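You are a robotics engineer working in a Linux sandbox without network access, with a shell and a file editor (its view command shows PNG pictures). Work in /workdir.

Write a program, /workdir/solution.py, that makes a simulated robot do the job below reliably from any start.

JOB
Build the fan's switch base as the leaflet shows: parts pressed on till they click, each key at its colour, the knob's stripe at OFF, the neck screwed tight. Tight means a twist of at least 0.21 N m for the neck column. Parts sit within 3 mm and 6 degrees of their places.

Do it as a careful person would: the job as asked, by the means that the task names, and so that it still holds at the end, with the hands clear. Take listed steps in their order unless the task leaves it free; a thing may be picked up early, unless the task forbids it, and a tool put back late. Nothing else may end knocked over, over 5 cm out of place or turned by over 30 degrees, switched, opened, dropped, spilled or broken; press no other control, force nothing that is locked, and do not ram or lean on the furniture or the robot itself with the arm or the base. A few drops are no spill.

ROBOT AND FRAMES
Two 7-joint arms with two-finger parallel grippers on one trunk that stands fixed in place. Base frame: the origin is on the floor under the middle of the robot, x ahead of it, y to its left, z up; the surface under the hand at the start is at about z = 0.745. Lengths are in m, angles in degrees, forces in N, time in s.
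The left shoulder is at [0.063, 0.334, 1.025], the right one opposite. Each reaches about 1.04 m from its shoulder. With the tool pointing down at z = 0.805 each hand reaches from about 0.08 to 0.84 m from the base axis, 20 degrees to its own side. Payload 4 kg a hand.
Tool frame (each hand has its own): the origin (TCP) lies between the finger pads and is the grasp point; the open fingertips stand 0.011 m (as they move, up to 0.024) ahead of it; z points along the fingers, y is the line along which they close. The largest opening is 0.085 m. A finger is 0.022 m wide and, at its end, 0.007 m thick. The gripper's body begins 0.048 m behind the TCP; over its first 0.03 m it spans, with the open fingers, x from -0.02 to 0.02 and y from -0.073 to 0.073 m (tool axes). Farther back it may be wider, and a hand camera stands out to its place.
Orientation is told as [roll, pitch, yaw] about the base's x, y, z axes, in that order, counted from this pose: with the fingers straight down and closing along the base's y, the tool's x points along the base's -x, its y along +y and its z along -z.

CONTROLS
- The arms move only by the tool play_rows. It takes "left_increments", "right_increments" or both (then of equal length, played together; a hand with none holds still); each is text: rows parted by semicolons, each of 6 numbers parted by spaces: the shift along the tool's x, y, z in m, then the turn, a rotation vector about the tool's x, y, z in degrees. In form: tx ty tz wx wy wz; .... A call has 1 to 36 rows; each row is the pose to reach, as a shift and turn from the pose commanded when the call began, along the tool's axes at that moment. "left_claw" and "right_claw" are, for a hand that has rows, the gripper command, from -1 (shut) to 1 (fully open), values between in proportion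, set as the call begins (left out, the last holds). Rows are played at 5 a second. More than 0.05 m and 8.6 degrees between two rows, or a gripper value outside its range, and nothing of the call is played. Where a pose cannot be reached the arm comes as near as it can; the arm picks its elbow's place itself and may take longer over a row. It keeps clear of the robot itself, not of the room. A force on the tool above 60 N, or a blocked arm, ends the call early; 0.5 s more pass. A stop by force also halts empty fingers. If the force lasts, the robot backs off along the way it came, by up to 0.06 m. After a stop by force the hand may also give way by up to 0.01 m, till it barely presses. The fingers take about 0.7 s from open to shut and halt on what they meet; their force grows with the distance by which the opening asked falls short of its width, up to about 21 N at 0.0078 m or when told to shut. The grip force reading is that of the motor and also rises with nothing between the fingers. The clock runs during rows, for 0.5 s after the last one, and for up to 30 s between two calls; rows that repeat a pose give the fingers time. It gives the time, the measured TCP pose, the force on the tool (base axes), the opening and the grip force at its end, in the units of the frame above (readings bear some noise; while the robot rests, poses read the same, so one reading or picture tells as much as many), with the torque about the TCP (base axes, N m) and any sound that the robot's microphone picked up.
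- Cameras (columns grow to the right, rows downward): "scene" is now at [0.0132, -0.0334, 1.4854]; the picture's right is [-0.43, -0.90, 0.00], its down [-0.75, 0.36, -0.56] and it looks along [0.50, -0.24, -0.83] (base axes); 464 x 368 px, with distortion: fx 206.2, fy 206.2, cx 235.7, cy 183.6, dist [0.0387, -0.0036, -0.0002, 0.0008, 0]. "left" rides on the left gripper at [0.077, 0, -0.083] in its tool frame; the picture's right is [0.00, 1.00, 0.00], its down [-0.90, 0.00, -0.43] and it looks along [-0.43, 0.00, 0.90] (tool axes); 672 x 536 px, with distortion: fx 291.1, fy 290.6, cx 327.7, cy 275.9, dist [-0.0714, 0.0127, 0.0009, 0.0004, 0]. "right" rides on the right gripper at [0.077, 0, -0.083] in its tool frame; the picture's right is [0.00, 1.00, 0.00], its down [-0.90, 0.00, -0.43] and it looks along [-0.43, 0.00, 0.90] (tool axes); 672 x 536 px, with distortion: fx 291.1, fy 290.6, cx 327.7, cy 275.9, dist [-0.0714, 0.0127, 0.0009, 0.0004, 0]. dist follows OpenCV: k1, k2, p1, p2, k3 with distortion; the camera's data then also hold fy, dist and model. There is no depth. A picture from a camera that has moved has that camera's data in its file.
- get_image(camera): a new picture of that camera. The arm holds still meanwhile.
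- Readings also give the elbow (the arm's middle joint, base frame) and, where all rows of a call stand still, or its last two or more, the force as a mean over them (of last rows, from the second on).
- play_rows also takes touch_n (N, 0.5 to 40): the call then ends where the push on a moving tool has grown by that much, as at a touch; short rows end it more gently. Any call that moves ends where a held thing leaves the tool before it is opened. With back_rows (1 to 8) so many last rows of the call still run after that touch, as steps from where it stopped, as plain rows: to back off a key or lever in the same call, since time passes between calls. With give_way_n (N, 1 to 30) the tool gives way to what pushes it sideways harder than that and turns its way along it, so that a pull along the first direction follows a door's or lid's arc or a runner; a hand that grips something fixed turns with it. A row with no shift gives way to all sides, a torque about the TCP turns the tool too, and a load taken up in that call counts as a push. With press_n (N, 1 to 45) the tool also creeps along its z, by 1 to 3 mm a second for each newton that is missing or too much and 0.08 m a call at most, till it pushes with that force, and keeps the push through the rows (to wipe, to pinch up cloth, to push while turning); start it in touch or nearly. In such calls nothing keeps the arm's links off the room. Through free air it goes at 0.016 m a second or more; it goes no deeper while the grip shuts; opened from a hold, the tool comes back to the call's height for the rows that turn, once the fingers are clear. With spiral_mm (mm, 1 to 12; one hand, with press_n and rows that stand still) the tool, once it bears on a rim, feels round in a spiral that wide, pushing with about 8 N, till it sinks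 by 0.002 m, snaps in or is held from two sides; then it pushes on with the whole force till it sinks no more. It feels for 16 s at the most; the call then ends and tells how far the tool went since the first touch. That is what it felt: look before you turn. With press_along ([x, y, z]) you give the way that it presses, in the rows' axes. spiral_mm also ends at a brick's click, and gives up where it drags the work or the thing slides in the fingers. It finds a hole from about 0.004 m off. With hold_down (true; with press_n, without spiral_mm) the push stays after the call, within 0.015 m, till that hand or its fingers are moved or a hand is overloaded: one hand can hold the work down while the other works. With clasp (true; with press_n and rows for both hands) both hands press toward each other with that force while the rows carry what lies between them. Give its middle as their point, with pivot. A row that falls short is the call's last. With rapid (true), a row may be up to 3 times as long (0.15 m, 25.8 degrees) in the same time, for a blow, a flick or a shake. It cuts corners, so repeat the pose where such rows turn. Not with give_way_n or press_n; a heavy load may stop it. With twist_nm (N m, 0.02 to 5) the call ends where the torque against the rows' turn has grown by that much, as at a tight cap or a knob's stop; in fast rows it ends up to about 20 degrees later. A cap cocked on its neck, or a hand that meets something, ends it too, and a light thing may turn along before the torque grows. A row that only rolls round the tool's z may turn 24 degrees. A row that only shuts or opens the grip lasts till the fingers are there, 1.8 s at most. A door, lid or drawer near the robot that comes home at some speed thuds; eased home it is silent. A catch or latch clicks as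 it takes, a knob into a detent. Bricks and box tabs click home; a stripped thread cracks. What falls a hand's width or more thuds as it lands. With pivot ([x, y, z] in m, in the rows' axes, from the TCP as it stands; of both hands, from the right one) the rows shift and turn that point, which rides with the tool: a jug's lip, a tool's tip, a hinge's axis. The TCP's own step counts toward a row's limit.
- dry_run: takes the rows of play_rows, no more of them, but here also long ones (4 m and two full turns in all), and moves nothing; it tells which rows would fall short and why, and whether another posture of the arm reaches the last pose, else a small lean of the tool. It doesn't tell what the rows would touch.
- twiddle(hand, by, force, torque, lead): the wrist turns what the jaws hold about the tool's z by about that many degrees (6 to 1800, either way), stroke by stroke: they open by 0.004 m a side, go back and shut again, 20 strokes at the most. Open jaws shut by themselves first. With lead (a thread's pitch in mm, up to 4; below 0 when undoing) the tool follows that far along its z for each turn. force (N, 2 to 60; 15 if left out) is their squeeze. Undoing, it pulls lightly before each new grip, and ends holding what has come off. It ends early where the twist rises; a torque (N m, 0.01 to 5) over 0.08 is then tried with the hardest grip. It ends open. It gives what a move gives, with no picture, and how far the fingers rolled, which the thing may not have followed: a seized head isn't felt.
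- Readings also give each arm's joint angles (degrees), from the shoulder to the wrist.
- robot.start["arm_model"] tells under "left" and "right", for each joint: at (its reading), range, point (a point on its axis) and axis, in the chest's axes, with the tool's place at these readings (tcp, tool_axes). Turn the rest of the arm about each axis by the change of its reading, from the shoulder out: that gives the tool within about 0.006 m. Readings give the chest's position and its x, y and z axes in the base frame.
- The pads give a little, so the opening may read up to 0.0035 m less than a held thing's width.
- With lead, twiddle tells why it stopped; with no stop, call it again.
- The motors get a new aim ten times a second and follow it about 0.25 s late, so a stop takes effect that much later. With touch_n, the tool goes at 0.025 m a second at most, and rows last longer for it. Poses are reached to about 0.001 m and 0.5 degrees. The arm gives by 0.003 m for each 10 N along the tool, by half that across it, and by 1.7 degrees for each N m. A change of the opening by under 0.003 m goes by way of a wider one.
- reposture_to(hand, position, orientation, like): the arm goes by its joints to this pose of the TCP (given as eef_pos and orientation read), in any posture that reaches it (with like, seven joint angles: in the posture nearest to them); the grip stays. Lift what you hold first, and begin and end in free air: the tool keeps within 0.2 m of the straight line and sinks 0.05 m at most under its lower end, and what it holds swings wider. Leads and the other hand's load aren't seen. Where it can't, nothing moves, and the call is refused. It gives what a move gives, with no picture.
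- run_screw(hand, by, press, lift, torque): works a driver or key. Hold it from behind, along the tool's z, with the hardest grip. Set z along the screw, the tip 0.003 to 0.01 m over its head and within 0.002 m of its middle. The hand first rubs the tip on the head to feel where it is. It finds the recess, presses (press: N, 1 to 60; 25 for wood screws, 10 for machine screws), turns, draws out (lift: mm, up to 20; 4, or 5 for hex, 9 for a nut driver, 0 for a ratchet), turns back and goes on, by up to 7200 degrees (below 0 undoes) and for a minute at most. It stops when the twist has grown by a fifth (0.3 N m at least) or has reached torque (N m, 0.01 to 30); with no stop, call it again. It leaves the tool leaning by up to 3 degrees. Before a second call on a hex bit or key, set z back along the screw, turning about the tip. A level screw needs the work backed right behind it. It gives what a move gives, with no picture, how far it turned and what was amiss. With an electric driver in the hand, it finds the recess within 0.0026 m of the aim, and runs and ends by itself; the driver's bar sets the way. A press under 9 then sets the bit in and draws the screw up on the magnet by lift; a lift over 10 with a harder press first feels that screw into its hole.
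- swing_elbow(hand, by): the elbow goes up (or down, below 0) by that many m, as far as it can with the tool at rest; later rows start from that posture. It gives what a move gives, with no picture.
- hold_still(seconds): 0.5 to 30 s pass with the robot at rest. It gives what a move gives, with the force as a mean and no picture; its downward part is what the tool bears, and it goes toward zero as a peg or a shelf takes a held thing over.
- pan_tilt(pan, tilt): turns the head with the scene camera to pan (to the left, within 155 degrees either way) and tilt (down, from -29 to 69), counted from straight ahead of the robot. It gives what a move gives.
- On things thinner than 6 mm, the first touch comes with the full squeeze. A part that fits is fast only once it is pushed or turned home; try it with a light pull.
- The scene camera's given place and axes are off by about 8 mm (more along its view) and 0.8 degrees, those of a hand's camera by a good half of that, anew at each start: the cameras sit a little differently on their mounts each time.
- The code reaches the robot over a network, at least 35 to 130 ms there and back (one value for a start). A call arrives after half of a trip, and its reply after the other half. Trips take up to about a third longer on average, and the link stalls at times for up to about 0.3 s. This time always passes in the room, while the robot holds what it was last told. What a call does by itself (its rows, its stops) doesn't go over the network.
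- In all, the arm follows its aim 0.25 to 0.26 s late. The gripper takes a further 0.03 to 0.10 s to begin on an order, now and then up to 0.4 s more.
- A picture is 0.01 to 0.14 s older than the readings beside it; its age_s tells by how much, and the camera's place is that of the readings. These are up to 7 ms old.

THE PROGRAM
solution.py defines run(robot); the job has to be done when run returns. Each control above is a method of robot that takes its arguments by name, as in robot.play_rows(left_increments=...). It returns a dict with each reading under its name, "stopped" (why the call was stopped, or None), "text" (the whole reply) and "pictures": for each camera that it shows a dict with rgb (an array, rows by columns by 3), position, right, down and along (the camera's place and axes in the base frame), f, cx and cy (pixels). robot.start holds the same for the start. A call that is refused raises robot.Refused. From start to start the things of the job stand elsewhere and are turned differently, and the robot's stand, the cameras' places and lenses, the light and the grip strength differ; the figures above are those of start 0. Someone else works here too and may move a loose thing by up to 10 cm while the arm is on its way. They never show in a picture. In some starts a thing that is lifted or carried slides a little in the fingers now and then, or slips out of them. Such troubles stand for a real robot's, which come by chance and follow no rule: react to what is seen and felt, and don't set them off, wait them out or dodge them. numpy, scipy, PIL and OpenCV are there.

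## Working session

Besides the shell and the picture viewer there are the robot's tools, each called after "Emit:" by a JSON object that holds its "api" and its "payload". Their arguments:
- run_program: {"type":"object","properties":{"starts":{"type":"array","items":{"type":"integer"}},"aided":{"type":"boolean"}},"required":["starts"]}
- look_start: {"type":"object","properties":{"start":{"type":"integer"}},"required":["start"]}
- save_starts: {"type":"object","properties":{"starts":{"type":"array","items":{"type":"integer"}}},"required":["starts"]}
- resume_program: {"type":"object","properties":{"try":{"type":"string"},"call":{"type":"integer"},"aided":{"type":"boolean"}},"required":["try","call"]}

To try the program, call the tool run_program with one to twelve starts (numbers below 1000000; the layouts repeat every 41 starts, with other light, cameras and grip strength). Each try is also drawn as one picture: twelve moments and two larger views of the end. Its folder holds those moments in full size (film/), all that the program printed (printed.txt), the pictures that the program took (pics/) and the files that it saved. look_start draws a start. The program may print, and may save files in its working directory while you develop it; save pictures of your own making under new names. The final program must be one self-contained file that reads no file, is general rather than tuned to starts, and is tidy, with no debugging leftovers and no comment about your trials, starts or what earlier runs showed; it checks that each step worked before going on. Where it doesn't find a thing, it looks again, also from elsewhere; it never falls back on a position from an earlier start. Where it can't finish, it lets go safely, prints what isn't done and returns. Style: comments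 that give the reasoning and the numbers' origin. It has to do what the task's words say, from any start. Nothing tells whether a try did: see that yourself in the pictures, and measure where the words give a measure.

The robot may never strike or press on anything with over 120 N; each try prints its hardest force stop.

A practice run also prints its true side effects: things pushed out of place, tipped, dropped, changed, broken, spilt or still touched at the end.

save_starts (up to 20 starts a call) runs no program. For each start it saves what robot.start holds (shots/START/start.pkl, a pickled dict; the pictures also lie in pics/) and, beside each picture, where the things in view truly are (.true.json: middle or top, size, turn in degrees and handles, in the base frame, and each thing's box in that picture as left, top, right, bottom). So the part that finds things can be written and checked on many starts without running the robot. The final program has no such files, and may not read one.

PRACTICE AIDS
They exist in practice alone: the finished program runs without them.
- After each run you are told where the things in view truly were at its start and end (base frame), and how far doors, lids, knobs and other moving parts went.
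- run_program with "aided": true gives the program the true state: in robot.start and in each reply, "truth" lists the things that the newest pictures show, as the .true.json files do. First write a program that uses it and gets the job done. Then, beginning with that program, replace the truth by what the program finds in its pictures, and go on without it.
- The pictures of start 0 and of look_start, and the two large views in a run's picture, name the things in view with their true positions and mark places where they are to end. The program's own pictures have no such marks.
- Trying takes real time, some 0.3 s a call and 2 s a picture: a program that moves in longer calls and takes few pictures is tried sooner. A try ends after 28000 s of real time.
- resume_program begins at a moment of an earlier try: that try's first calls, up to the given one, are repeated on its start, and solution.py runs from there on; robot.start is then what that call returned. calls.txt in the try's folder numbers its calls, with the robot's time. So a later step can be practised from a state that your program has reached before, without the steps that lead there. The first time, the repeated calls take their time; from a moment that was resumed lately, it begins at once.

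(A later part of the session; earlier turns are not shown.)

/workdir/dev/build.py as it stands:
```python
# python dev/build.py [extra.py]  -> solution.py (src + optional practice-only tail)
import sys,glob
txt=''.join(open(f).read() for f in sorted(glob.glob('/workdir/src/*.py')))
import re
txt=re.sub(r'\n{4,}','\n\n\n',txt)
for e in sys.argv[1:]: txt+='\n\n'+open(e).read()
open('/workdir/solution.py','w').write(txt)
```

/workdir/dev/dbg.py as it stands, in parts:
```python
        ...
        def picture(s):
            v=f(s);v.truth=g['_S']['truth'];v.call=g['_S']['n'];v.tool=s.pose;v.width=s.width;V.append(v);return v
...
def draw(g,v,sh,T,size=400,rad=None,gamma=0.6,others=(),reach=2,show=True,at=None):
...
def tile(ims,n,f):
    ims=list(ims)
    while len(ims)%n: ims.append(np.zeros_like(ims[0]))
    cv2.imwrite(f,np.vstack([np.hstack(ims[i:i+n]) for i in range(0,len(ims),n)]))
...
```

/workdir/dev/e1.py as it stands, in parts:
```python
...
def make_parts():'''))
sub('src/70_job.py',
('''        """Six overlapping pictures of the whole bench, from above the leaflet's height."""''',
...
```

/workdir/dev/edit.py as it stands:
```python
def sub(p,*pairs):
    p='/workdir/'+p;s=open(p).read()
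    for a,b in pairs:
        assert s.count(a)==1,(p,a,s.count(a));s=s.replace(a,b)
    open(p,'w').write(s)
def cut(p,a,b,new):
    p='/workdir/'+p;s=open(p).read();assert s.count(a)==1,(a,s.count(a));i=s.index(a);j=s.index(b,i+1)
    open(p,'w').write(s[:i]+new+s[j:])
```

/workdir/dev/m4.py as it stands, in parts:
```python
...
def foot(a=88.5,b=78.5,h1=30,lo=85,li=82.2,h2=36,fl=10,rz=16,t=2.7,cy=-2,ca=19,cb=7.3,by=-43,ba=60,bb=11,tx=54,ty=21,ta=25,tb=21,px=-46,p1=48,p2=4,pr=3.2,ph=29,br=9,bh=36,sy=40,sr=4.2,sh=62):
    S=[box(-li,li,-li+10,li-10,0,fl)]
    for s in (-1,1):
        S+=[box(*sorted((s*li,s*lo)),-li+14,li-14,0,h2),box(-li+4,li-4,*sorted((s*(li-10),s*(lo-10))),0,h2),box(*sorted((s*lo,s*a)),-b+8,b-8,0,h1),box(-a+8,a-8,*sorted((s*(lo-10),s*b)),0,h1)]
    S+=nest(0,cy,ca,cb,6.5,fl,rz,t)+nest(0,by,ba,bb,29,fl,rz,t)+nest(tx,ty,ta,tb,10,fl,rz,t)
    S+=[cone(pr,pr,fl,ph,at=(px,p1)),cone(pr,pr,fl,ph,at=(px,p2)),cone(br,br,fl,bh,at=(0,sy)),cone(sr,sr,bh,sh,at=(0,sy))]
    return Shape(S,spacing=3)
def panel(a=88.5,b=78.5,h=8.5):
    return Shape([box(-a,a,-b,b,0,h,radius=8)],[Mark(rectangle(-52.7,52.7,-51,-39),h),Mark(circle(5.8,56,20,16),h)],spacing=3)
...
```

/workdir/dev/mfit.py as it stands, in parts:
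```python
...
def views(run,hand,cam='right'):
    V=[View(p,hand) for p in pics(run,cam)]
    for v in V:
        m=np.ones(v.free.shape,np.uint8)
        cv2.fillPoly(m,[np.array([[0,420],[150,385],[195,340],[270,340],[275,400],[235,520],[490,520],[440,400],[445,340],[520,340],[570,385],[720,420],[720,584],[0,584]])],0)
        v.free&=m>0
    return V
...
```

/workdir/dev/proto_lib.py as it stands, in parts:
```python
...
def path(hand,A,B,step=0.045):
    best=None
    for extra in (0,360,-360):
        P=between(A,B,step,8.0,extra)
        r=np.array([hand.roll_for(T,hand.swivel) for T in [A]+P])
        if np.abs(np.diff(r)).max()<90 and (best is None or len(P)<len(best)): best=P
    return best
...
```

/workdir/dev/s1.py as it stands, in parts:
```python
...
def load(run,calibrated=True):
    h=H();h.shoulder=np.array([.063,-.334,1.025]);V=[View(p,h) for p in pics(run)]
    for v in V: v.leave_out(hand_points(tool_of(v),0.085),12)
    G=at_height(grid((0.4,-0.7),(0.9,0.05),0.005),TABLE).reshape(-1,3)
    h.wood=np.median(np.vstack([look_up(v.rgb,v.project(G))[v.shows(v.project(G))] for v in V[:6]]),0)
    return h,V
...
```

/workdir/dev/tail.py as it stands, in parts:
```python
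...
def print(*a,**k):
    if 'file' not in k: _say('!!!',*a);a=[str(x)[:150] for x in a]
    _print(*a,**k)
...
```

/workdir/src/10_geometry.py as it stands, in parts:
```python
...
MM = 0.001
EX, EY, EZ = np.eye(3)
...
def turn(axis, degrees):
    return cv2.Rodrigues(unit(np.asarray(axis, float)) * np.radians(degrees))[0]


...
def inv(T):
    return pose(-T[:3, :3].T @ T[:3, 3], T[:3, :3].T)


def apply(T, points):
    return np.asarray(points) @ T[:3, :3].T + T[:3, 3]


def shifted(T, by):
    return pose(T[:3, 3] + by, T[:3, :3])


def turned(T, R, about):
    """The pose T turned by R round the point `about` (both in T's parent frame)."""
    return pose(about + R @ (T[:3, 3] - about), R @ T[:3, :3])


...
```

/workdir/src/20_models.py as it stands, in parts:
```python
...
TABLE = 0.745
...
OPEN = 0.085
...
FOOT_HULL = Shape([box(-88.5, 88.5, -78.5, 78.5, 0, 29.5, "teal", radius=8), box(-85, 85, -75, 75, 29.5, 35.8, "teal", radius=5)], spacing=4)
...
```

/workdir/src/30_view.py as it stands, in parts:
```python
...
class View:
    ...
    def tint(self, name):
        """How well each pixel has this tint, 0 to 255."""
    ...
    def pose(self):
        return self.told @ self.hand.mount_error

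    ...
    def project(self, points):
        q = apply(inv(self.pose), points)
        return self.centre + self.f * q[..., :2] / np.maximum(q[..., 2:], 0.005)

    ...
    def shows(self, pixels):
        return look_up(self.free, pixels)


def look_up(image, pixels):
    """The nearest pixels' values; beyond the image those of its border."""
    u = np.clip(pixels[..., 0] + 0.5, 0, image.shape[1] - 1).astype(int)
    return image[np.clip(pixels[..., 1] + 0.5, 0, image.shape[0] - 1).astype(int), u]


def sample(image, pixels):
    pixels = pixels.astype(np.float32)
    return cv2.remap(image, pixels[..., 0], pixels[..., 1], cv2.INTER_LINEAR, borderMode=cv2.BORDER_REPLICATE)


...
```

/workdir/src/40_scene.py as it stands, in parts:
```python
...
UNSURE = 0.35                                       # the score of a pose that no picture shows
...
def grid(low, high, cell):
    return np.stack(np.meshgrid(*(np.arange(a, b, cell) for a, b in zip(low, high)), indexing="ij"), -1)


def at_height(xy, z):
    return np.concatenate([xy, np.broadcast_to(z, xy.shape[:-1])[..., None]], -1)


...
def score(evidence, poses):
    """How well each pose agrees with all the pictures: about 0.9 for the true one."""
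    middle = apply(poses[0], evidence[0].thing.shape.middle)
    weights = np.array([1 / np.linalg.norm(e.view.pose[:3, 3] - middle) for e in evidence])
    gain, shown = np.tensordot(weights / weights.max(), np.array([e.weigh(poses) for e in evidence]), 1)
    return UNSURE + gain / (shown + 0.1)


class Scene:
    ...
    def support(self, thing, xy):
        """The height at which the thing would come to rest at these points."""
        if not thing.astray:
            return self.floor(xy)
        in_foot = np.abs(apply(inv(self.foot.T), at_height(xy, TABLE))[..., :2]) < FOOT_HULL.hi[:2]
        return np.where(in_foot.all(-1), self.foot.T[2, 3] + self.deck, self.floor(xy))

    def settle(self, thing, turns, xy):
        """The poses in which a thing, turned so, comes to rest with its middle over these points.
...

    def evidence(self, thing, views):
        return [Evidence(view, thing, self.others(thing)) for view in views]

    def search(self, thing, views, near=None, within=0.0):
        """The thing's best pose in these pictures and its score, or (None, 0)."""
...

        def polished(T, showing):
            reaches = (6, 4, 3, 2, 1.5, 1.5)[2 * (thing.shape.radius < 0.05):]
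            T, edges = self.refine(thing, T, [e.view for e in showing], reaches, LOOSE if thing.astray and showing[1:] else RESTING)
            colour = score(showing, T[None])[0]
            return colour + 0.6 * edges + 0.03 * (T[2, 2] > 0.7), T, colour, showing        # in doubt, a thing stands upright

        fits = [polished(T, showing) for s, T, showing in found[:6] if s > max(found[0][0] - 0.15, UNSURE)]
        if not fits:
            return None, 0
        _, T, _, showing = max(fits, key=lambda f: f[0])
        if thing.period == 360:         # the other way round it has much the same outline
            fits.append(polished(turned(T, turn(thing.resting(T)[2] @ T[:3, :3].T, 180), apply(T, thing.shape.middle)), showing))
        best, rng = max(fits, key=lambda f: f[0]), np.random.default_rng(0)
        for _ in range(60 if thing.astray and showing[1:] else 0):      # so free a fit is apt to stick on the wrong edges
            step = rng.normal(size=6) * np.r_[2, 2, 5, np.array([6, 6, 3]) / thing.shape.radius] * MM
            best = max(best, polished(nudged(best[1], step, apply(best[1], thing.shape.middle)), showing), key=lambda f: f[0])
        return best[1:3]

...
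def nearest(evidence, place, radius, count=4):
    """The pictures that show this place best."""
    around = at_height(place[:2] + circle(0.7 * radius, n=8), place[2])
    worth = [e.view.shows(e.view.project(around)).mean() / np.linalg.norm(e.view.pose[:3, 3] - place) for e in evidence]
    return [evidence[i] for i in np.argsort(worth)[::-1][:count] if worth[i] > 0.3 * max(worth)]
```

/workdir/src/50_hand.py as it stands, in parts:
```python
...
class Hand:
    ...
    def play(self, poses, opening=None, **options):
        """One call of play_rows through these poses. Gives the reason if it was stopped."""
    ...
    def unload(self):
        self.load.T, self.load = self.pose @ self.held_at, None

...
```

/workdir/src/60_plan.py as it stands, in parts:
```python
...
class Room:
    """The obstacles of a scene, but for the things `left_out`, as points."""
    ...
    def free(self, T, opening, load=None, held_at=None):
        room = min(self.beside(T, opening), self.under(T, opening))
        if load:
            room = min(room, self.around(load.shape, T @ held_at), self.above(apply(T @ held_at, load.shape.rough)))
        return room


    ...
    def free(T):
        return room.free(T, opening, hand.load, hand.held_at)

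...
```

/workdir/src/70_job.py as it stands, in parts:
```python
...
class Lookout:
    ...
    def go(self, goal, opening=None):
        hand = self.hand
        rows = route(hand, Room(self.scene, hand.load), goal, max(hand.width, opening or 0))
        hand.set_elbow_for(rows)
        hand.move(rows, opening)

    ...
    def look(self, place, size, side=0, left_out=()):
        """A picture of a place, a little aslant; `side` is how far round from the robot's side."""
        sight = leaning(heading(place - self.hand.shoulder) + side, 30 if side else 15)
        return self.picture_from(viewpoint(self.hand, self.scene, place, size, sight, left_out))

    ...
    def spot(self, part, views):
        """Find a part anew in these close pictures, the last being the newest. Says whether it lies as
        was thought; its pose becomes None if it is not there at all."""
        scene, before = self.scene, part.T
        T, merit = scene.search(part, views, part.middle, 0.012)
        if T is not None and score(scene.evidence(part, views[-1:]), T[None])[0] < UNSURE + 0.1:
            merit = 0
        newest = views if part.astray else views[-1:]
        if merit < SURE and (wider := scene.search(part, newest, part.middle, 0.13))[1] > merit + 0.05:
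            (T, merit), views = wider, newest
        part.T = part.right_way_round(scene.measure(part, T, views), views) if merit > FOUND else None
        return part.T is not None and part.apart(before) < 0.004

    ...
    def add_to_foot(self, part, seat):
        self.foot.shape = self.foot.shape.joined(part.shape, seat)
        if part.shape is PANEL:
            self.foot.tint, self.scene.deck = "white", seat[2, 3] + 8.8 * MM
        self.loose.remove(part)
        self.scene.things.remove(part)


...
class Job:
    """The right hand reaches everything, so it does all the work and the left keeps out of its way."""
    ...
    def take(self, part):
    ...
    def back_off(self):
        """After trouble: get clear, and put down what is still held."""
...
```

```bash
cd /workdir; f=runs/033_start62/steps.txt; grep -v "picture" $f | cut -c1-185 | head -42; echo ...; n=$(grep -n "=== lens" $f | cut -d: -f1); sed -n "$n,\$p" $f | grep -v picture | grep -v "^  " | cut -c1-200 | tail -n +12 | head -40
```

```text
256   598   play_ x1 {'claw': -1.0} p=[ 665.9 -268.5  825. ] F=[0.6 0.2 0.3] w=28.1 q6,7=62,79 sw=10 rk=0.26  
258   601   play_ x7  p=[ 665.1 -268.7  840.7] F=[ 0.   0.  -0.1] w=28.1 q6,7=64,79 sw=10 rk=0.26  {'heard': 'pop'}
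258   601  -- seat
259   602   play_ x4  p=[ 667.  -267.6  868.1] F=[0.  0.8 0.1] w=28.1 q6,7=67,79 sw=10 rk=0.26  
260   605   play_ x9 {'touch_n': 3} p=[ 664.8 -268.1  841.8] F=[-0.1  0.1  0.6] w=28.1 q6,7=63,79 sw=10 rk=0.26  
261   605    hold ok=True n=28 moved [0. 0. 1.] [0. 0. 0.] at [ 665.3 -266.7  820.9] yaw 90.7 tilt 0 | ERR [ 0.3  0.3 -1.1] dyaw -0.3 true tilt 1
261   605    foot share 0.76 at [ 711.6 -281.6  821.5] yaw -89.2 tilt 0 | ERR [ 0.6 -0.6  0. ] dyaw -0.2 true tilt 0
262   610   play_ x20 {'touch_n': 3.5} p=[ 666.1 -268.8  826.3] F=[0.1 0.3 0.5] w=28.1 q6,7=62,79 sw=10 rk=0.26 TOUCH row 16 {'heard': 'snap'}
262   610    peck True off [0.1 0.2 0.4]
263   612   play_ x10 {'touch_n': np.float64(11.5)} p=[ 666.2 -268.3  825.2] F=[-2.   1.7  1.4] w=28.1 q6,7=62,79 sw=10 rk=0.26 TOUCH row 9  {'heard': 'snap'}
263   612    push 2 sprung False
264   613   play_ x1 {'claw': -0.009411764705882453} p=[ 665.6 -269.4  825.1] F=[-0.3  0.2  0.2] w=42.0 q6,7=62,79 sw=10 rk=0.26  
264   613  -- finish
265   614   play_ x4  p=[ 665.8 -268.   855.7] F=[-0.1 -0.2 -0.2] w=42.0 q6,7=66,79 sw=10 rk=0.26  
265   614 === yellow key
265   614  -- take
266   618   play_ x14 {'claw': 1.0} p=[ 608.8 -680.9  859.2] F=[ 1.  -0.4 -0.3] w=85.5 q6,7=51,91 sw=-2 rk=0.18  
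267   618     search yellow key n=1 w=0.012 -> 0.93 at [ 607.4 -672.9  751.1] yaw 133.4 tilt 1 | ERR [ 0.4 -0.9 -0.9] dyaw 0.4 true tilt 0
267   618    spot yellow key same=True at [ 607.4 -672.2  752. ] yaw 133.4 tilt 0 | ERR [ 0.4 -0.2 -0. ] dyaw 0.4 true tilt 0
267   618    grasp UP w=23 open=39 lean=15 skew=0 cost=6.8 tip=[0.  0.5 4.6] room=30.0
268   621   play_ x9 {'claw': -0.08235294117647063} p=[ 612.2 -668.2  804.4] F=[ 0.2  0.  -0.4] w=38.8 q6,7=75,66 sw=-2 rk=0.15  
269   621     search yellow key n=2 w=0.012 -> 0.95 at [ 607.3 -671.5  752.7] yaw 133.3 tilt 1 | ERR [0.3 0.5 0.7] dyaw 0.3 true tilt 0
269   621    spot yellow key same=True at [ 607.2 -671.9  752. ] yaw 133.0 tilt 0 | ERR [0.2 0.1 0. ] dyaw 0.0 true tilt 0
270   624   play_ x8 {'touch_n': 4} p=[ 610.2 -668.1  772.2] F=[-0.6  0.2  0.6] w=38.8 q6,7=72,65 sw=-2 rk=0.15  
271   625   play_ x1 {'claw': -1.0} p=[ 610.2 -668.2  772.1] F=[ 0.5 -0.6  0.5] w=22.7 q6,7=72,65 sw=-2 rk=0.15  
273   627   play_ x4  p=[ 610.8 -667.3  798.1] F=[-1.1 -0.6  0.2] w=22.7 q6,7=75,65 sw=-2 rk=0.15  
273   627  -- put_down
274   630   play_ x8  p=[ 621.2 -487.4  817.1] F=[0.2 0.1 0.9] w=22.7 q6,7=71,52 sw=-3 rk=0.23  
275   632   play_ x9 {'touch_n': 3} p=[ 624.6 -487.   790.7] F=[-0.2  0.4 -0.1] w=22.7 q6,7=69,51 sw=-3 rk=0.23  
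276   634   play_ x16 {'touch_n': 2} p=[ 625.2 -487.1  781. ] F=[-0.1 -0.3  1.2] w=22.7 q6,7=68,51 sw=-3 rk=0.23 TOUCH row 7  
277   635   play_ x1 {'claw': -0.13647058823529412} p=[ 625.2 -487.1  780.9] F=[ 0.9 -0.4 -1.4] w=37.2 q6,7=68,51 sw=-3 rk=0.23  
278   637   play_ x4  p=[ 625.6 -487.7  810.9] F=[ 0.   1.  -0.3] w=37.2 q6,7=71,51 sw=-3 rk=0.23  
278   637  -- take
279   639   play_ x6 {'claw': 1.0} p=[ 571.  -531.6  843.3] F=[ 0.4 -0.1  0.9] w=84.7 q6,7=30,72 sw=4 rk=0.16  
280   639     search yellow key n=1 w=0.012 -> 0.91 at [ 622.  -490.6  761.2] yaw 135.3 tilt 1 | ERR [-0.  -0.6  0.2] dyaw 0.3 true tilt 0
280   639    spot yellow key same=True at [ 622.1 -490.7  761. ] yaw 135.3 tilt 0 | ERR [ 0.1 -0.7  0. ] dyaw 0.3 true tilt 0
280   639    grasp SEAT w=28 open=44 lean=0 skew=0 cost=0.4 tip=[0.  0.  2.5] room=30.0
281   641   repos x1  p=[ 571.1 -532.2  843.2] F=[-0.3 -0.6 -0.1] w=84.7 q6,7=30,90 sw=-7 rk=0.19  
282   644   play_ x12 {'claw': 0.0352941176470587} p=[ 621.  -491.6  810.1] F=[-0.1 -0.3 -0.3] w=44.0 q6,7=56,146 sw=8 rk=0.17  
283   644     search yellow key n=2 w=0.012 -> 0.93 at [ 622.1 -490.7  760.8] yaw 135.5 tilt 1 | ERR [ 0.1 -0.7 -0.2] dyaw 0.5 true tilt 0
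283   644    spot yellow key same=True at [ 622.  -490.8  761. ] yaw 135.2 tilt 0 | ERR [ 0.  -0.8 -0. ] dyaw 0.2 true tilt 0
284   647   play_ x8 {'touch_n': 4} p=[ 622.7 -491.4  780.3] F=[0.2 0.7 0.6] w=44.0 q6,7=53,145 sw=8 rk=0.17  
...
401   863   play_ x1 {'claw': -1.0} p=[ 530.  -269.2  773.3] F=[-0.3 -1.5  0.4] w=16.0 q6,7=39,-96 sw=-11 rk=0.26  
403   864   play_ x4  p=[ 529.6 -269.9  798.1] F=[ 0.3 -0.2 -0.7] w=16.0 q6,7=42,-96 sw=-11 rk=0.26  
404   867   play_ x8  p=[ 723.1 -250.7  932.7] F=[-0.6 -0.5  0.6] w=16.0 q6,7=89,-99 sw=-15 rk=0.26  
404   867 DROP lens [-10.  -21.8   0. ]
405   868   play_ x3 {'claw': -0.3411764705882353} p=[ 723.  -250.5  932.8] F=[ 0.6  0.3 -0.3] w=27.5 q6,7=89,-99 sw=-15 rk=0.26  {'heard': 'thud'}
405   868 !!! lens: dropped on purpose
405   868  -- back_off
406   869   play_ x1  p=[ 722.9 -250.6  935. ] F=[ 0.  -0.3  0. ] w=27.5 q6,7=89,-99 sw=-16 rk=0.26  
406   869  -- take
407   872   play_ x10 {'claw': 1.0} p=[ 722.5 -242.8 1016.6] F=[ 0.5 -0.9  0.4] w=85.0 q6,7=99,-87 sw=-2 rk=0.24  
409   875   play_ x11 {'claw': 1.0} p=[ 674.6 -168.9  957.3] F=[ 0.5 -0.2  0.3] w=85.0 q6,7=72,-86 sw=-19 rk=0.26  
411   877   play_ x6 {'claw': 1.0} p=[ 672.7 -199.3  987.3] F=[ 0.1  0.9 -0.1] w=85.0 q6,7=61,-69 sw=-8 rk=0.26  
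412   877     search lens n=3 w=0.012 -> 0.88 at [ 723.5 -250.8  798.8] yaw -24.3 tilt 8 | ERR [ 0.5  0.2 -1.2] dyaw 0.0 true tilt 0 (3.5s)
412   877    spot lens same=False at [ 723.4 -250.7  798.7] yaw 1.0 tilt 5 | ERR [ 0.4  0.3 -1.3] dyaw 0.0 true tilt 0 (3.5s)
413   883   play_ x5 {'claw': 1.0} p=[ 693.  -222.2  896.7] F=[-0.7  0.4 -0.9] w=85.0 q6,7=74,-56 sw=-3 rk=0.26  
415   886   play_ x9 {'claw': 1.0} p=[ 670.7 -182.1  857.6] F=[ 1.1 -0.4 -0.5] w=85.0 q6,7=87,-54 sw=-15 rk=0.26  
417   888   play_ x7 {'claw': 1.0} p=[ 650.4 -220.   868. ] F=[-0.9  0.3 -0.1] w=85.0 q6,7=40,-41 sw=-3 rk=0.26  
418   888     search lens n=3 w=0.012 -> 0.89 at [ 723.1 -250.9  799.3] yaw 2.6 tilt 8 | ERR [ 0.1  0.1 -0.7] dyaw -0.0 true tilt 0 (3.5s)
418   888    spot lens same=True at [ 723.1 -250.8  799.5] yaw 0.1 tilt 7 | ERR [ 0.1  0.2 -0.5] dyaw -0.0 true tilt 0 (3.6s)
418   888    grasp UP w=16 open=32 lean=0 skew=0 cost=7.3 tip=[0.  0.  5.5] room=2.5 (5.2s)
419   900   play_ x9 {'claw': -0.24705882352941178} p=[ 727.7 -247.8  851.8] F=[-0.8 -0.2 -0.4] w=31.9 q6,7=91,-74 sw=-12 rk=0.26  
420   900     search lens n=4 w=0.012 -> 0.82 at [ 723.2 -250.8  799.5] yaw -3.7 tilt 6 | ERR [ 0.2  0.2 -0.5] dyaw 0.0 true tilt 0 (4.8s)
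420   900     search lens n=4 w=0.13 -> 0.82 at [ 723.2 -250.8  799.5] yaw -3.7 tilt 6 | ERR [ 0.2  0.2 -0.5] dyaw 0.0 true tilt 0 (3.9s)
420   900    spot lens same=True at [ 723.2 -250.8  799.6] yaw 0.2 tilt 5 | ERR [ 0.2  0.2 -0.4] dyaw -0.0 true tilt 0 (8.7s)
421   910   play_ x8 {'touch_n': 4} p=[ 725.3 -248.7  821.7] F=[ 1.  -0.2 -0.8] w=31.9 q6,7=83,-73 sw=-12 rk=0.26  
422   912   play_ x1 {'claw': -1.0} p=[ 725.  -249.5  821.8] F=[-0.4 -1.   0. ] w=15.8 q6,7=83,-73 sw=-12 rk=0.26  
423   912 Traceback (most recent call last):
cv2.error: OpenCV(4.12.0) /io/opencv/modules/imgproc/src/imgwarp.cpp:1703: error: (-215:Assertion failed) !_map1.empty() in function 'remap'
```

```bash
cd /workdir/dev; cat > e2.py <<'E'
from edit import *
sub('src/30_view.py',('''    pixels = pixels.astype(np.float32)
    return cv2.remap''','''    if not pixels.size:
        return np.zeros(pixels.shape[:-1] + image.shape[2:])
    pixels = pixels.astype(np.float32)
    return cv2.remap'''))
E
python e2.py; cat > /tmp/r2.py <<'E'
def _rest(j):
    h=j.hand; key=[k for k in j.keys if 'white' in k.name][0];L=j.lookout
    for n,(xy,tip) in enumerate(_DROPS):
        g=j.take(key)
        T=turned(j.foot.T@pose(np.r_[xy,60]*MM,turn(EZ,0))@inv(h.held_at),np.eye(3),np.zeros(3))
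        T=pose(T[:3,3],turn(EZ,25)@turn(j.foot.T[:3,0],tip)@h.aim[:3,:3]);room=Room(j.scene,key)
        while room.free(T,h.width+0.012,key,h.held_at)<0.008: T=shifted(T,0.004*EZ)
        j.go(T);h.play([h.aim]*3,min(h.width+0.012,OPEN));h.unload();j.back_off();at=key.middle
        for side in (100,-100,0): L.look(at,key.shape.radius,side,[key])
        L.look(at,0.13,0,[key])
        return
_DROPS=[((-45,-12),0)]
E
time python state.py 032_start62 207 /tmp/r2.py
```

```text
stopped: End('end')
['weight', 'capacitor', 'switch block', 'timer', 'panel', 'neck', 'red key', 'blue key']
real	0m47.294s
user	1m4.211s
sys	0m0.782s
```

Emit:
{"api": "resume_program", "payload": {"try": "032_start62", "call": 207, "aided": true}}

```text
start 62: the program ran to its end; ended at 552 s after 20 calls; force stops 0; side effects: none; picture: runs/034_start62/film.png
truly, at the start (base frame, m): iron ballast weight middle [0.722, -0.083, 0.765], turned 3.0 degrees; top panel middle [0.723, -0.54, 0.764], turned -12.0 degrees; key switch block middle [0.634, 0.056, 0.774], turned -125.0 degrees; clockwork timer middle [0.76, 0.027, 0.774], turned -168.0 degrees; neck column middle [0.519, -0.155, 0.787], turned 39.0 degrees; speed key middle [0.486, -0.474, 0.752], turned 14.0 degrees; speed key middle [0.58, -0.409, 0.761], turned 69.0 degrees; speed key middle [0.607, -0.672, 0.752], turned 133.0 degrees; speed key middle [0.555, -0.556, 0.752], turned 73.0 degrees; timer knob middle [0.59, -0.242, 0.762], turned -57.0 degrees; lamp lens middle [0.53, -0.269, 0.752], turned 72.0 degrees; yellow t-shirt middle [0.661, 0.258, 0.777], its own corners (two of the hem, then the upper outer ends) [[0.64, 0.315, 0.746], [0.687, 0.265, 0.746], [0.651, 0.152, 0.749], [0.625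, 0.23, 0.746]], the middle of its top edge [0.628, 0.243, 0.804], 18% lying open; desk fan foot middle [0.713, -0.28, 0.785], turned -90.0 degrees; switch parts board middle [0.713, -0.28, 0.749], turned -90.0 degrees
truly, at the end (base frame, m): iron ballast weight middle [0.737, -0.235, 0.775], turned -90.0 degrees; top panel middle [0.712, -0.281, 0.794], turned -89.0 degrees; key switch block middle [0.669, -0.282, 0.785], turned -89.0 degrees; clockwork timer middle [0.732, -0.333, 0.785], turned -89.0 degrees; neck column middle [0.751, -0.281, 0.847], turned 3.0 degrees; speed key middle [0.666, -0.238, 0.805], turned 90.0 degrees; speed key middle [0.699, -0.237, 0.8], turned 93.0 degrees; speed key middle [0.607, -0.672, 0.752], turned 133.0 degrees; speed key middle [0.667, -0.325, 0.805], turned 91.0 degrees; timer knob middle [0.59, -0.242, 0.762], turned -57.0 degrees; lamp lens middle [0.53, -0.269, 0.752], turned 72.0 degrees; desk fan foot middle [0.711, -0.281, 0.785], turned -89.0 degrees; switch parts board middle [0.713, -0.28, 0.749], turned -90.0 degrees
Not fitted: white key, yellow key, knob, lens.
```

```bash
cd /workdir/dev; sed -i 's/^_DROPS=.*/_DROPS=[((-8,-36),0)]/' /tmp/r2.py; python state.py 032_start62 207 /tmp/r2.py
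```

```text
['weight', 'capacitor', 'switch block', 'timer', 'panel', 'neck', 'red key', 'blue key']
```

Emit:
{"api": "resume_program", "payload": {"try": "032_start62", "call": 207, "aided": true}}

```text
start 62: the program ran to its end; ended at 550 s after 20 calls; force stops 0; side effects: none; picture: runs/035_start62/film.png
truly, at the start (base frame, m): iron ballast weight middle [0.722, -0.083, 0.765], turned 3.0 degrees; top panel middle [0.723, -0.54, 0.764], turned -12.0 degrees; key switch block middle [0.634, 0.056, 0.774], turned -125.0 degrees; clockwork timer middle [0.76, 0.027, 0.774], turned -168.0 degrees; neck column middle [0.519, -0.155, 0.787], turned 39.0 degrees; speed key middle [0.486, -0.474, 0.752], turned 14.0 degrees; speed key middle [0.58, -0.409, 0.761], turned 69.0 degrees; speed key middle [0.607, -0.672, 0.752], turned 133.0 degrees; speed key middle [0.555, -0.556, 0.752], turned 73.0 degrees; timer knob middle [0.59, -0.242, 0.762], turned -57.0 degrees; lamp lens middle [0.53, -0.269, 0.752], turned 72.0 degrees; yellow t-shirt middle [0.661, 0.258, 0.777], its own corners (two of the hem, then the upper outer ends) [[0.64, 0.315, 0.746], [0.687, 0.265, 0.746], [0.651, 0.152, 0.749], [0.625, 0.23, 0.746]], the middle of its top edge [0.628, 0.243, 0.804], 18% lying open; desk fan foot middle [0.713, -0.28, 0.785], turned -90.0 degrees; switch parts board middle [0.713, -0.28, 0.749], turned -90.0 degrees
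truly, at the end (base frame, m): top panel middle [0.712, -0.281, 0.794], turned -89.0 degrees; key switch block middle [0.669, -0.282, 0.785], turned -89.0 degrees; neck column middle [0.751, -0.281, 0.847], turned 3.0 degrees; speed key middle [0.666, -0.238, 0.805], turned 90.0 degrees; speed key middle [0.719, -0.276, 0.8], turned 78.0 degrees; speed key middle [0.607, -0.672, 0.752], turned 133.0 degrees; speed key middle [0.667, -0.325, 0.805], turned 91.0 degrees; timer knob middle [0.59, -0.242, 0.762], turned -57.0 degrees; lamp lens middle [0.53, -0.269, 0.752], turned 72.0 degrees; desk fan foot middle [0.711, -0.281, 0.785], turned -89.0 degrees; switch parts board middle [0.713, -0.28, 0.749], turned -90.0 degrees
Not fitted: white key, yellow key, knob, lens.
```

```bash
cd /workdir/dev; sed -i 's/^_DROPS=.*/_DROPS=[((30,-12),-40)]/' /tmp/r2.py; python state.py 032_start62 207 /tmp/r2.py
```

```text
['weight', 'capacitor', 'switch block', 'timer', 'panel', 'neck', 'red key', 'blue key']
```

Emit:
{"api": "resume_program", "payload": {"try": "032_start62", "call": 207, "aided": true}}

```text
start 62: the program ran to its end; ended at 545 s after 15 calls; force stops 0; side effects: none; picture: runs/036_start62/film.png
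truly, at the start (base frame, m): iron ballast weight middle [0.722, -0.083, 0.765], turned 3.0 degrees; top panel middle [0.723, -0.54, 0.764], turned -12.0 degrees; key switch block middle [0.634, 0.056, 0.774], turned -125.0 degrees; clockwork timer middle [0.76, 0.027, 0.774], turned -168.0 degrees; neck column middle [0.519, -0.155, 0.787], turned 39.0 degrees; speed key middle [0.486, -0.474, 0.752], turned 14.0 degrees; speed key middle [0.58, -0.409, 0.761], turned 69.0 degrees; speed key middle [0.607, -0.672, 0.752], turned 133.0 degrees; speed key middle [0.555, -0.556, 0.752], turned 73.0 degrees; timer knob middle [0.59, -0.242, 0.762], turned -57.0 degrees; lamp lens middle [0.53, -0.269, 0.752], turned 72.0 degrees; yellow t-shirt middle [0.661, 0.258, 0.777], its own corners (two of the hem, then the upper outer ends) [[0.64, 0.315, 0.746], [0.687, 0.265, 0.746], [0.651, 0.152, 0.749], [0.625, 0.23, 0.746]], the middle of its top edge [0.628, 0.243, 0.804], 18% lying open; desk fan foot middle [0.713, -0.28, 0.785], turned -90.0 degrees; switch parts board middle [0.713, -0.28, 0.749], turned -90.0 degrees
truly, at the end (base frame, m): top panel middle [0.712, -0.281, 0.794], turned -89.0 degrees; key switch block middle [0.669, -0.282, 0.785], turned -89.0 degrees; neck column middle [0.751, -0.281, 0.847], turned 3.0 degrees; speed key middle [0.666, -0.238, 0.805], turned 90.0 degrees; speed key middle [0.619, -0.451, 0.761], turned 75.0 degrees; speed key middle [0.607, -0.672, 0.752], turned 133.0 degrees; speed key middle [0.667, -0.325, 0.805], turned 91.0 degrees; timer knob middle [0.59, -0.242, 0.762], turned -57.0 degrees; lamp lens middle [0.53, -0.269, 0.752], turned 72.0 degrees; desk fan foot middle [0.711, -0.281, 0.785], turned -89.0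 degrees; switch parts board middle [0.713, -0.28, 0.749], turned -90.0 degrees
Stopped: the arm has no way to there.
Not fitted: white key, yellow key, knob, lens.
```

```bash
cd /workdir/dev; cat > k8.py <<'E'
from dbg import *
import types,time
g=load();g['_S']['f']=open('/dev/null','w');globals().update({k:v for k,v in g.items() if k not in('print','run','load','log')})
np.set_printoptions(precision=1,suppress=True)
def case(run,base='032_start62',call=207,only=None):
    st=pickle.load(open(f'/tmp/state_{base}_{call}.pkl','rb'));robot=types.SimpleNamespace(start=st['start'],Refused=Exception)
    j=Job(robot);h=j.hand;P={t.name:t for t in j.scene.things}
    for k,v in st['scene'].items(): setattr(j.scene,k,v)
    for k,v in st['hand'].items(): setattr(h,k,v)
    for k,v in st['T'].items(): P[k].T=v
    for k,seat in st['fitted']: j.lookout.add_to_foot(P[k],seat)
    L=log(run);F=[f for f in sorted(glob.glob(f'/workdir/runs/{run}/pics/*.png'),key=lambda f:int(os.path.basename(f).split('_')[0]))]
    I=[i for i,l in enumerate(L) if l[0]=='get_image'];F=dict(zip(I,F[-len(I):]));V=[]
    for i,(n,k,r,t) in enumerate(L[1:],1):
        h.readings.update({a:b for a,b in r.items() if a.startswith('right')})
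        if n=='get_image' and (only is None or i in only):
            h.call=lambda *a,**k:{'pictures':{'right':dict(r['pictures']['right'],rgb=cv2.imread(F[i])[...,::-1])}}
            v=h.picture();v.truth=r['truth'];V.append(v)
    return j,P['white key'],V[-4:]
if __name__=='__main__':
    ims=[]
    for run in ('034_start62','035_start62'):
        j,key,V=case(run)
        for v in V: ims.append(draw(g,v,FOOT_HULL,j.foot.T,size=360,rad=0.1,show=False,gamma=1))
    tile(ims,4,'v.png')
E
python k8.py
```

```text
(no output)
```

View /workdir/dev/v.png

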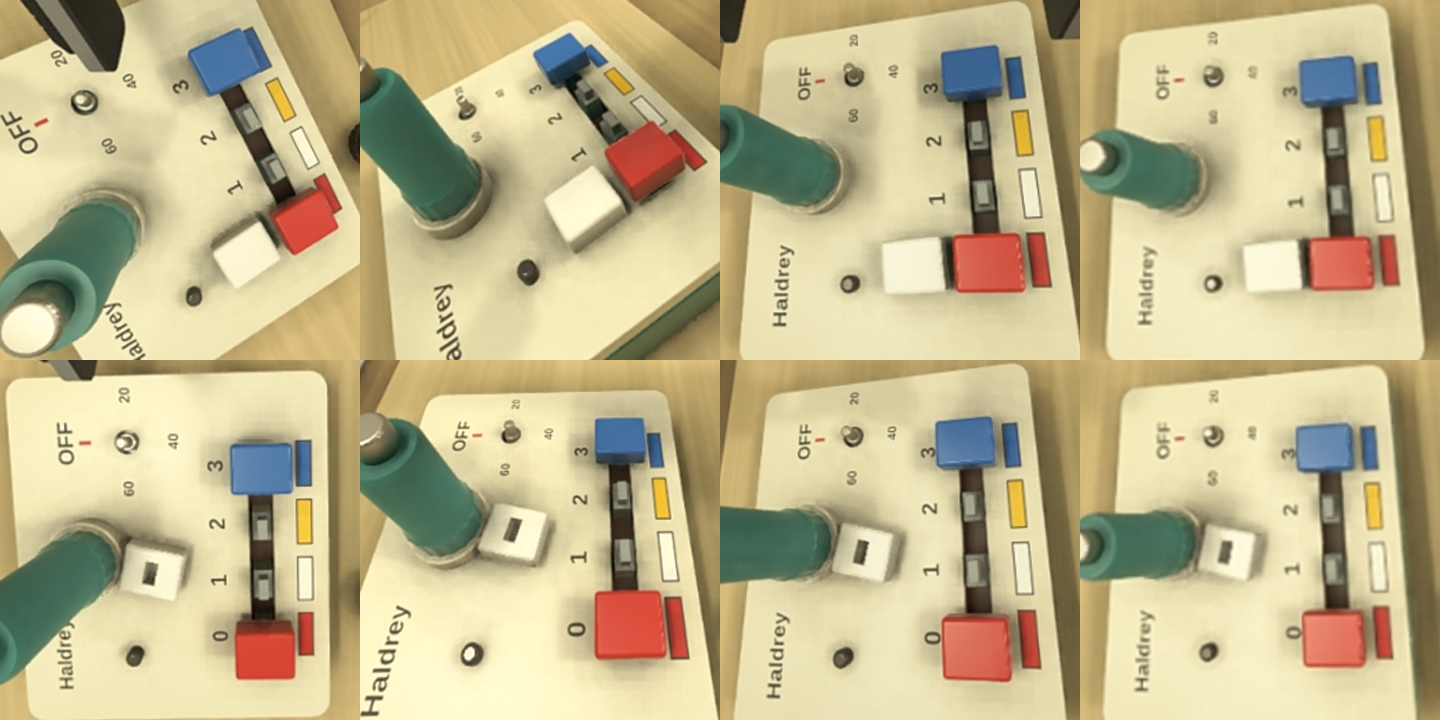

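```bash
cd /workdir/dev; cat > e3.py <<'E'
from edit import *
sub('src/40_scene.py',('''    def evidence(self, thing, views):''','''    def blends(self, thing, T):
        """Whether the thing would lie on a ground of its own colour, as the white key does on the panel."""
        return thing.tint == self.foot.tint == "white" and self.support(thing, apply(T, thing.shape.middle)[:2]) > TABLE + 0.02

    def by_outline(self, thing, views):
        """There it shows only as a bright top amid its own shadow. Gives the poses in which that is plainest."""
        spots = at_height(grid((-88, -78), (89, 79), 2).reshape(-1, 2) * MM, self.deck)
        rim = np.array([(side, along)[::way] for side in (-1, 1) for along in (-0.7, -0.25, 0.25, 0.7) for way in (1, -1)])
        guesses = []
        for rest, yaw in itertools.product(thing.rests, range(0, 180, 12)):
            size, steps = np.abs(rest) @ (thing.shape.hi - thing.shape.lo), 0
            rims = np.array([at_height(rim * (size[:2] / 2 + pad), size[2]) for pad in (-2.5 * MM, 1.5 * MM)]) @ turn(EZ, yaw).T
            for view in views:
                inner, outer = view.project(apply(self.foot.T, spots[:, None] + rims[:, None]))
                step = np.clip((sample(view.tone, inner) - sample(view.tone, outer)).mean(2) / 12, -1, 1)
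                steps += (view.shows(inner) * (step + 2 * (look_up(view.tint(thing.tint), inner) / 255 - 1))).mean(1)
            xy = apply(self.foot.T, spots[steps.argmax()])[None, :2]
            guesses.append((steps.max(), self.settle(thing, (self.foot.T[:3, :3] @ turn(EZ, yaw) @ rest)[None], xy)[0]))
        return [T for _, T in sorted(guesses, key=lambda guess: -guess[0])[:6]]

    def evidence(self, thing, views):'''),
('''            colour = score(showing, T[None])[0]
''','''            colour = edges if self.blends(thing, T) else score(showing, T[None])[0]
'''),
('''        if not fits:
            return None, 0
''','''        if self.blends(thing, self.foot.T) and (showing := nearest(evidence, self.foot.middle, self.foot.shape.radius)):
            fits += [polished(T, showing) for T in self.by_outline(thing, [e.view for e in showing])]
        if not fits:
            return None, 0
'''))
sub('src/70_job.py',('''        if T is not None and score(scene.evidence(part, views[-1:]), T[None])[0] < UNSURE + 0.1:
''','''        if T is not None and not scene.blends(part, T) and score(scene.evidence(part, views[-1:]), T[None])[0] < UNSURE + 0.1:
'''))
E
python e3.py; cat > k9.py <<'E'
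from k8 import *
def show(name,j,key,V,guess):
    key.astray=True;key.T=pose(guess);t=time.time();g['_S']['truth']=V[-1].truth
    T,m=j.scene.search(key,V,key.middle,0.012)
    print(name,len(V),round(m,2),g['_vs'](key,T) if T is not None else None,round(time.time()-t,1))
for run in ('034_start62','035_start62'):
    j,key,V=case(run)
    for W in (V[:3],V[3:],V[:1]): show(run,j,key,W,[0.68,-0.27,0.82])
j,key,V=case('032_start62',only=(284,286,288,290))
for W in (V[:3],V[3:]): show('seated',j,key,W,[0.68,-0.27,0.82])
for only in ((152,),(168,),(200,),(152,168,200)):
    j,key,V=case('032_start62',only=only);show('absent',j,key,V,[0.68,-0.27,0.82])
E
python k9.py
```

```text
034_start62 3 0.78 at [ 698.7 -237.3  799.7] yaw -86.5 tilt 2 | ERR [-0.3 -0.3 -0.3] dyaw 0.5 true tilt 0 5.8
034_start62 1 0.71 at [ 698.9 -237.6  799.1] yaw 92.0 tilt 1 | ERR [-0.1 -0.6 -0.9] dyaw -1.0 true tilt 0 1.4
034_start62 1 0.8 at [ 698.7 -237.2  799.7] yaw -86.1 tilt 1 | ERR [-0.3 -0.2 -0.3] dyaw 0.9 true tilt 0 1.4
035_start62 3 0.82 at [ 719.6 -275.9  799.2] yaw 78.0 tilt 2 | ERR [ 0.6  0.1 -0.8] dyaw 0.0 true tilt 180 5.5
035_start62 1 0.78 at [ 719.4 -276.4  799.1] yaw -100.1 tilt 2 | ERR [ 0.4 -0.4 -0.9] dyaw 1.9 true tilt 180 1.2
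035_start62 1 0.76 at [ 719.7 -276.   799.5] yaw 76.8 tilt 1 | ERR [ 0.7 -0.  -0.5] dyaw -1.2 true tilt 180 1.1
seated 3 0.7 at [ 667.1 -266.7  805.8] yaw -89.0 tilt 3 | ERR [0.1 0.3 0.8] dyaw -0.0 true tilt 0 6.1
seated 1 0.86 at [ 668.1 -266.6  799.7] yaw -89.7 tilt 0 | ERR [ 1.1  0.4 -5.3] dyaw -0.7 true tilt 0 1.0Traceback (most recent call last):
  File "/workdir/dev/k9.py", line 12, in <module>
    j,key,V=case('032_start62',only=only);show('absent',j,key,V,[0.68,-0.27,0.82])
                                          ~~~~^^^^^^^^^^^^^^^^^^^^^^^^^^^^^^^^^^^^
  File "/workdir/dev/k9.py", line 3, in show
    key.astray=True;key.T=pose(guess);t=time.time();g['_S']['truth']=V[-1].truth
                                                                     ~^^^^
IndexError: list index out of range
```

```bash
cd /workdir/dev; sed -i 's/152/153/g' k9.py; sed -i 's/^for run in/for run in () and/' k9.py; python k9.py
```

```text
seated 3 0.7 at [ 667.1 -266.7  805.8] yaw -89.0 tilt 3 | ERR [0.1 0.3 0.8] dyaw -0.0 true tilt 0 6.6
seated 1 0.86 at [ 668.1 -266.6  799.7] yaw -89.7 tilt 0 | ERR [ 1.1  0.4 -5.3] dyaw -0.7 true tilt 0 1.3
absent 1 0.36 at [ 634.  -266.2  807.3] yaw -88.8 tilt 89 | ERR [ 54.  142.8  46.3] dyaw 22.2 true tilt 0 1.0
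absent 1 0.54 at [ 653.6 -277.6  806.6] yaw -89.5 tilt 91 | ERR [-12.4 -39.6   0.6] dyaw -0.5 true tilt 0 1.0
absent 1 0.48 at [ 666.  -275.5  804.3] yaw 9.4 tilt 88 | ERR [  0.  -37.5  -1.7] dyaw -81.6 true tilt 0 1.0
absent 3 0.34 at [ 674.  -262.2  807.1] yaw -17.3 tilt 38 | ERR [  8.  -24.2   1.1] dyaw 71.7 true tilt 0 5.3
```

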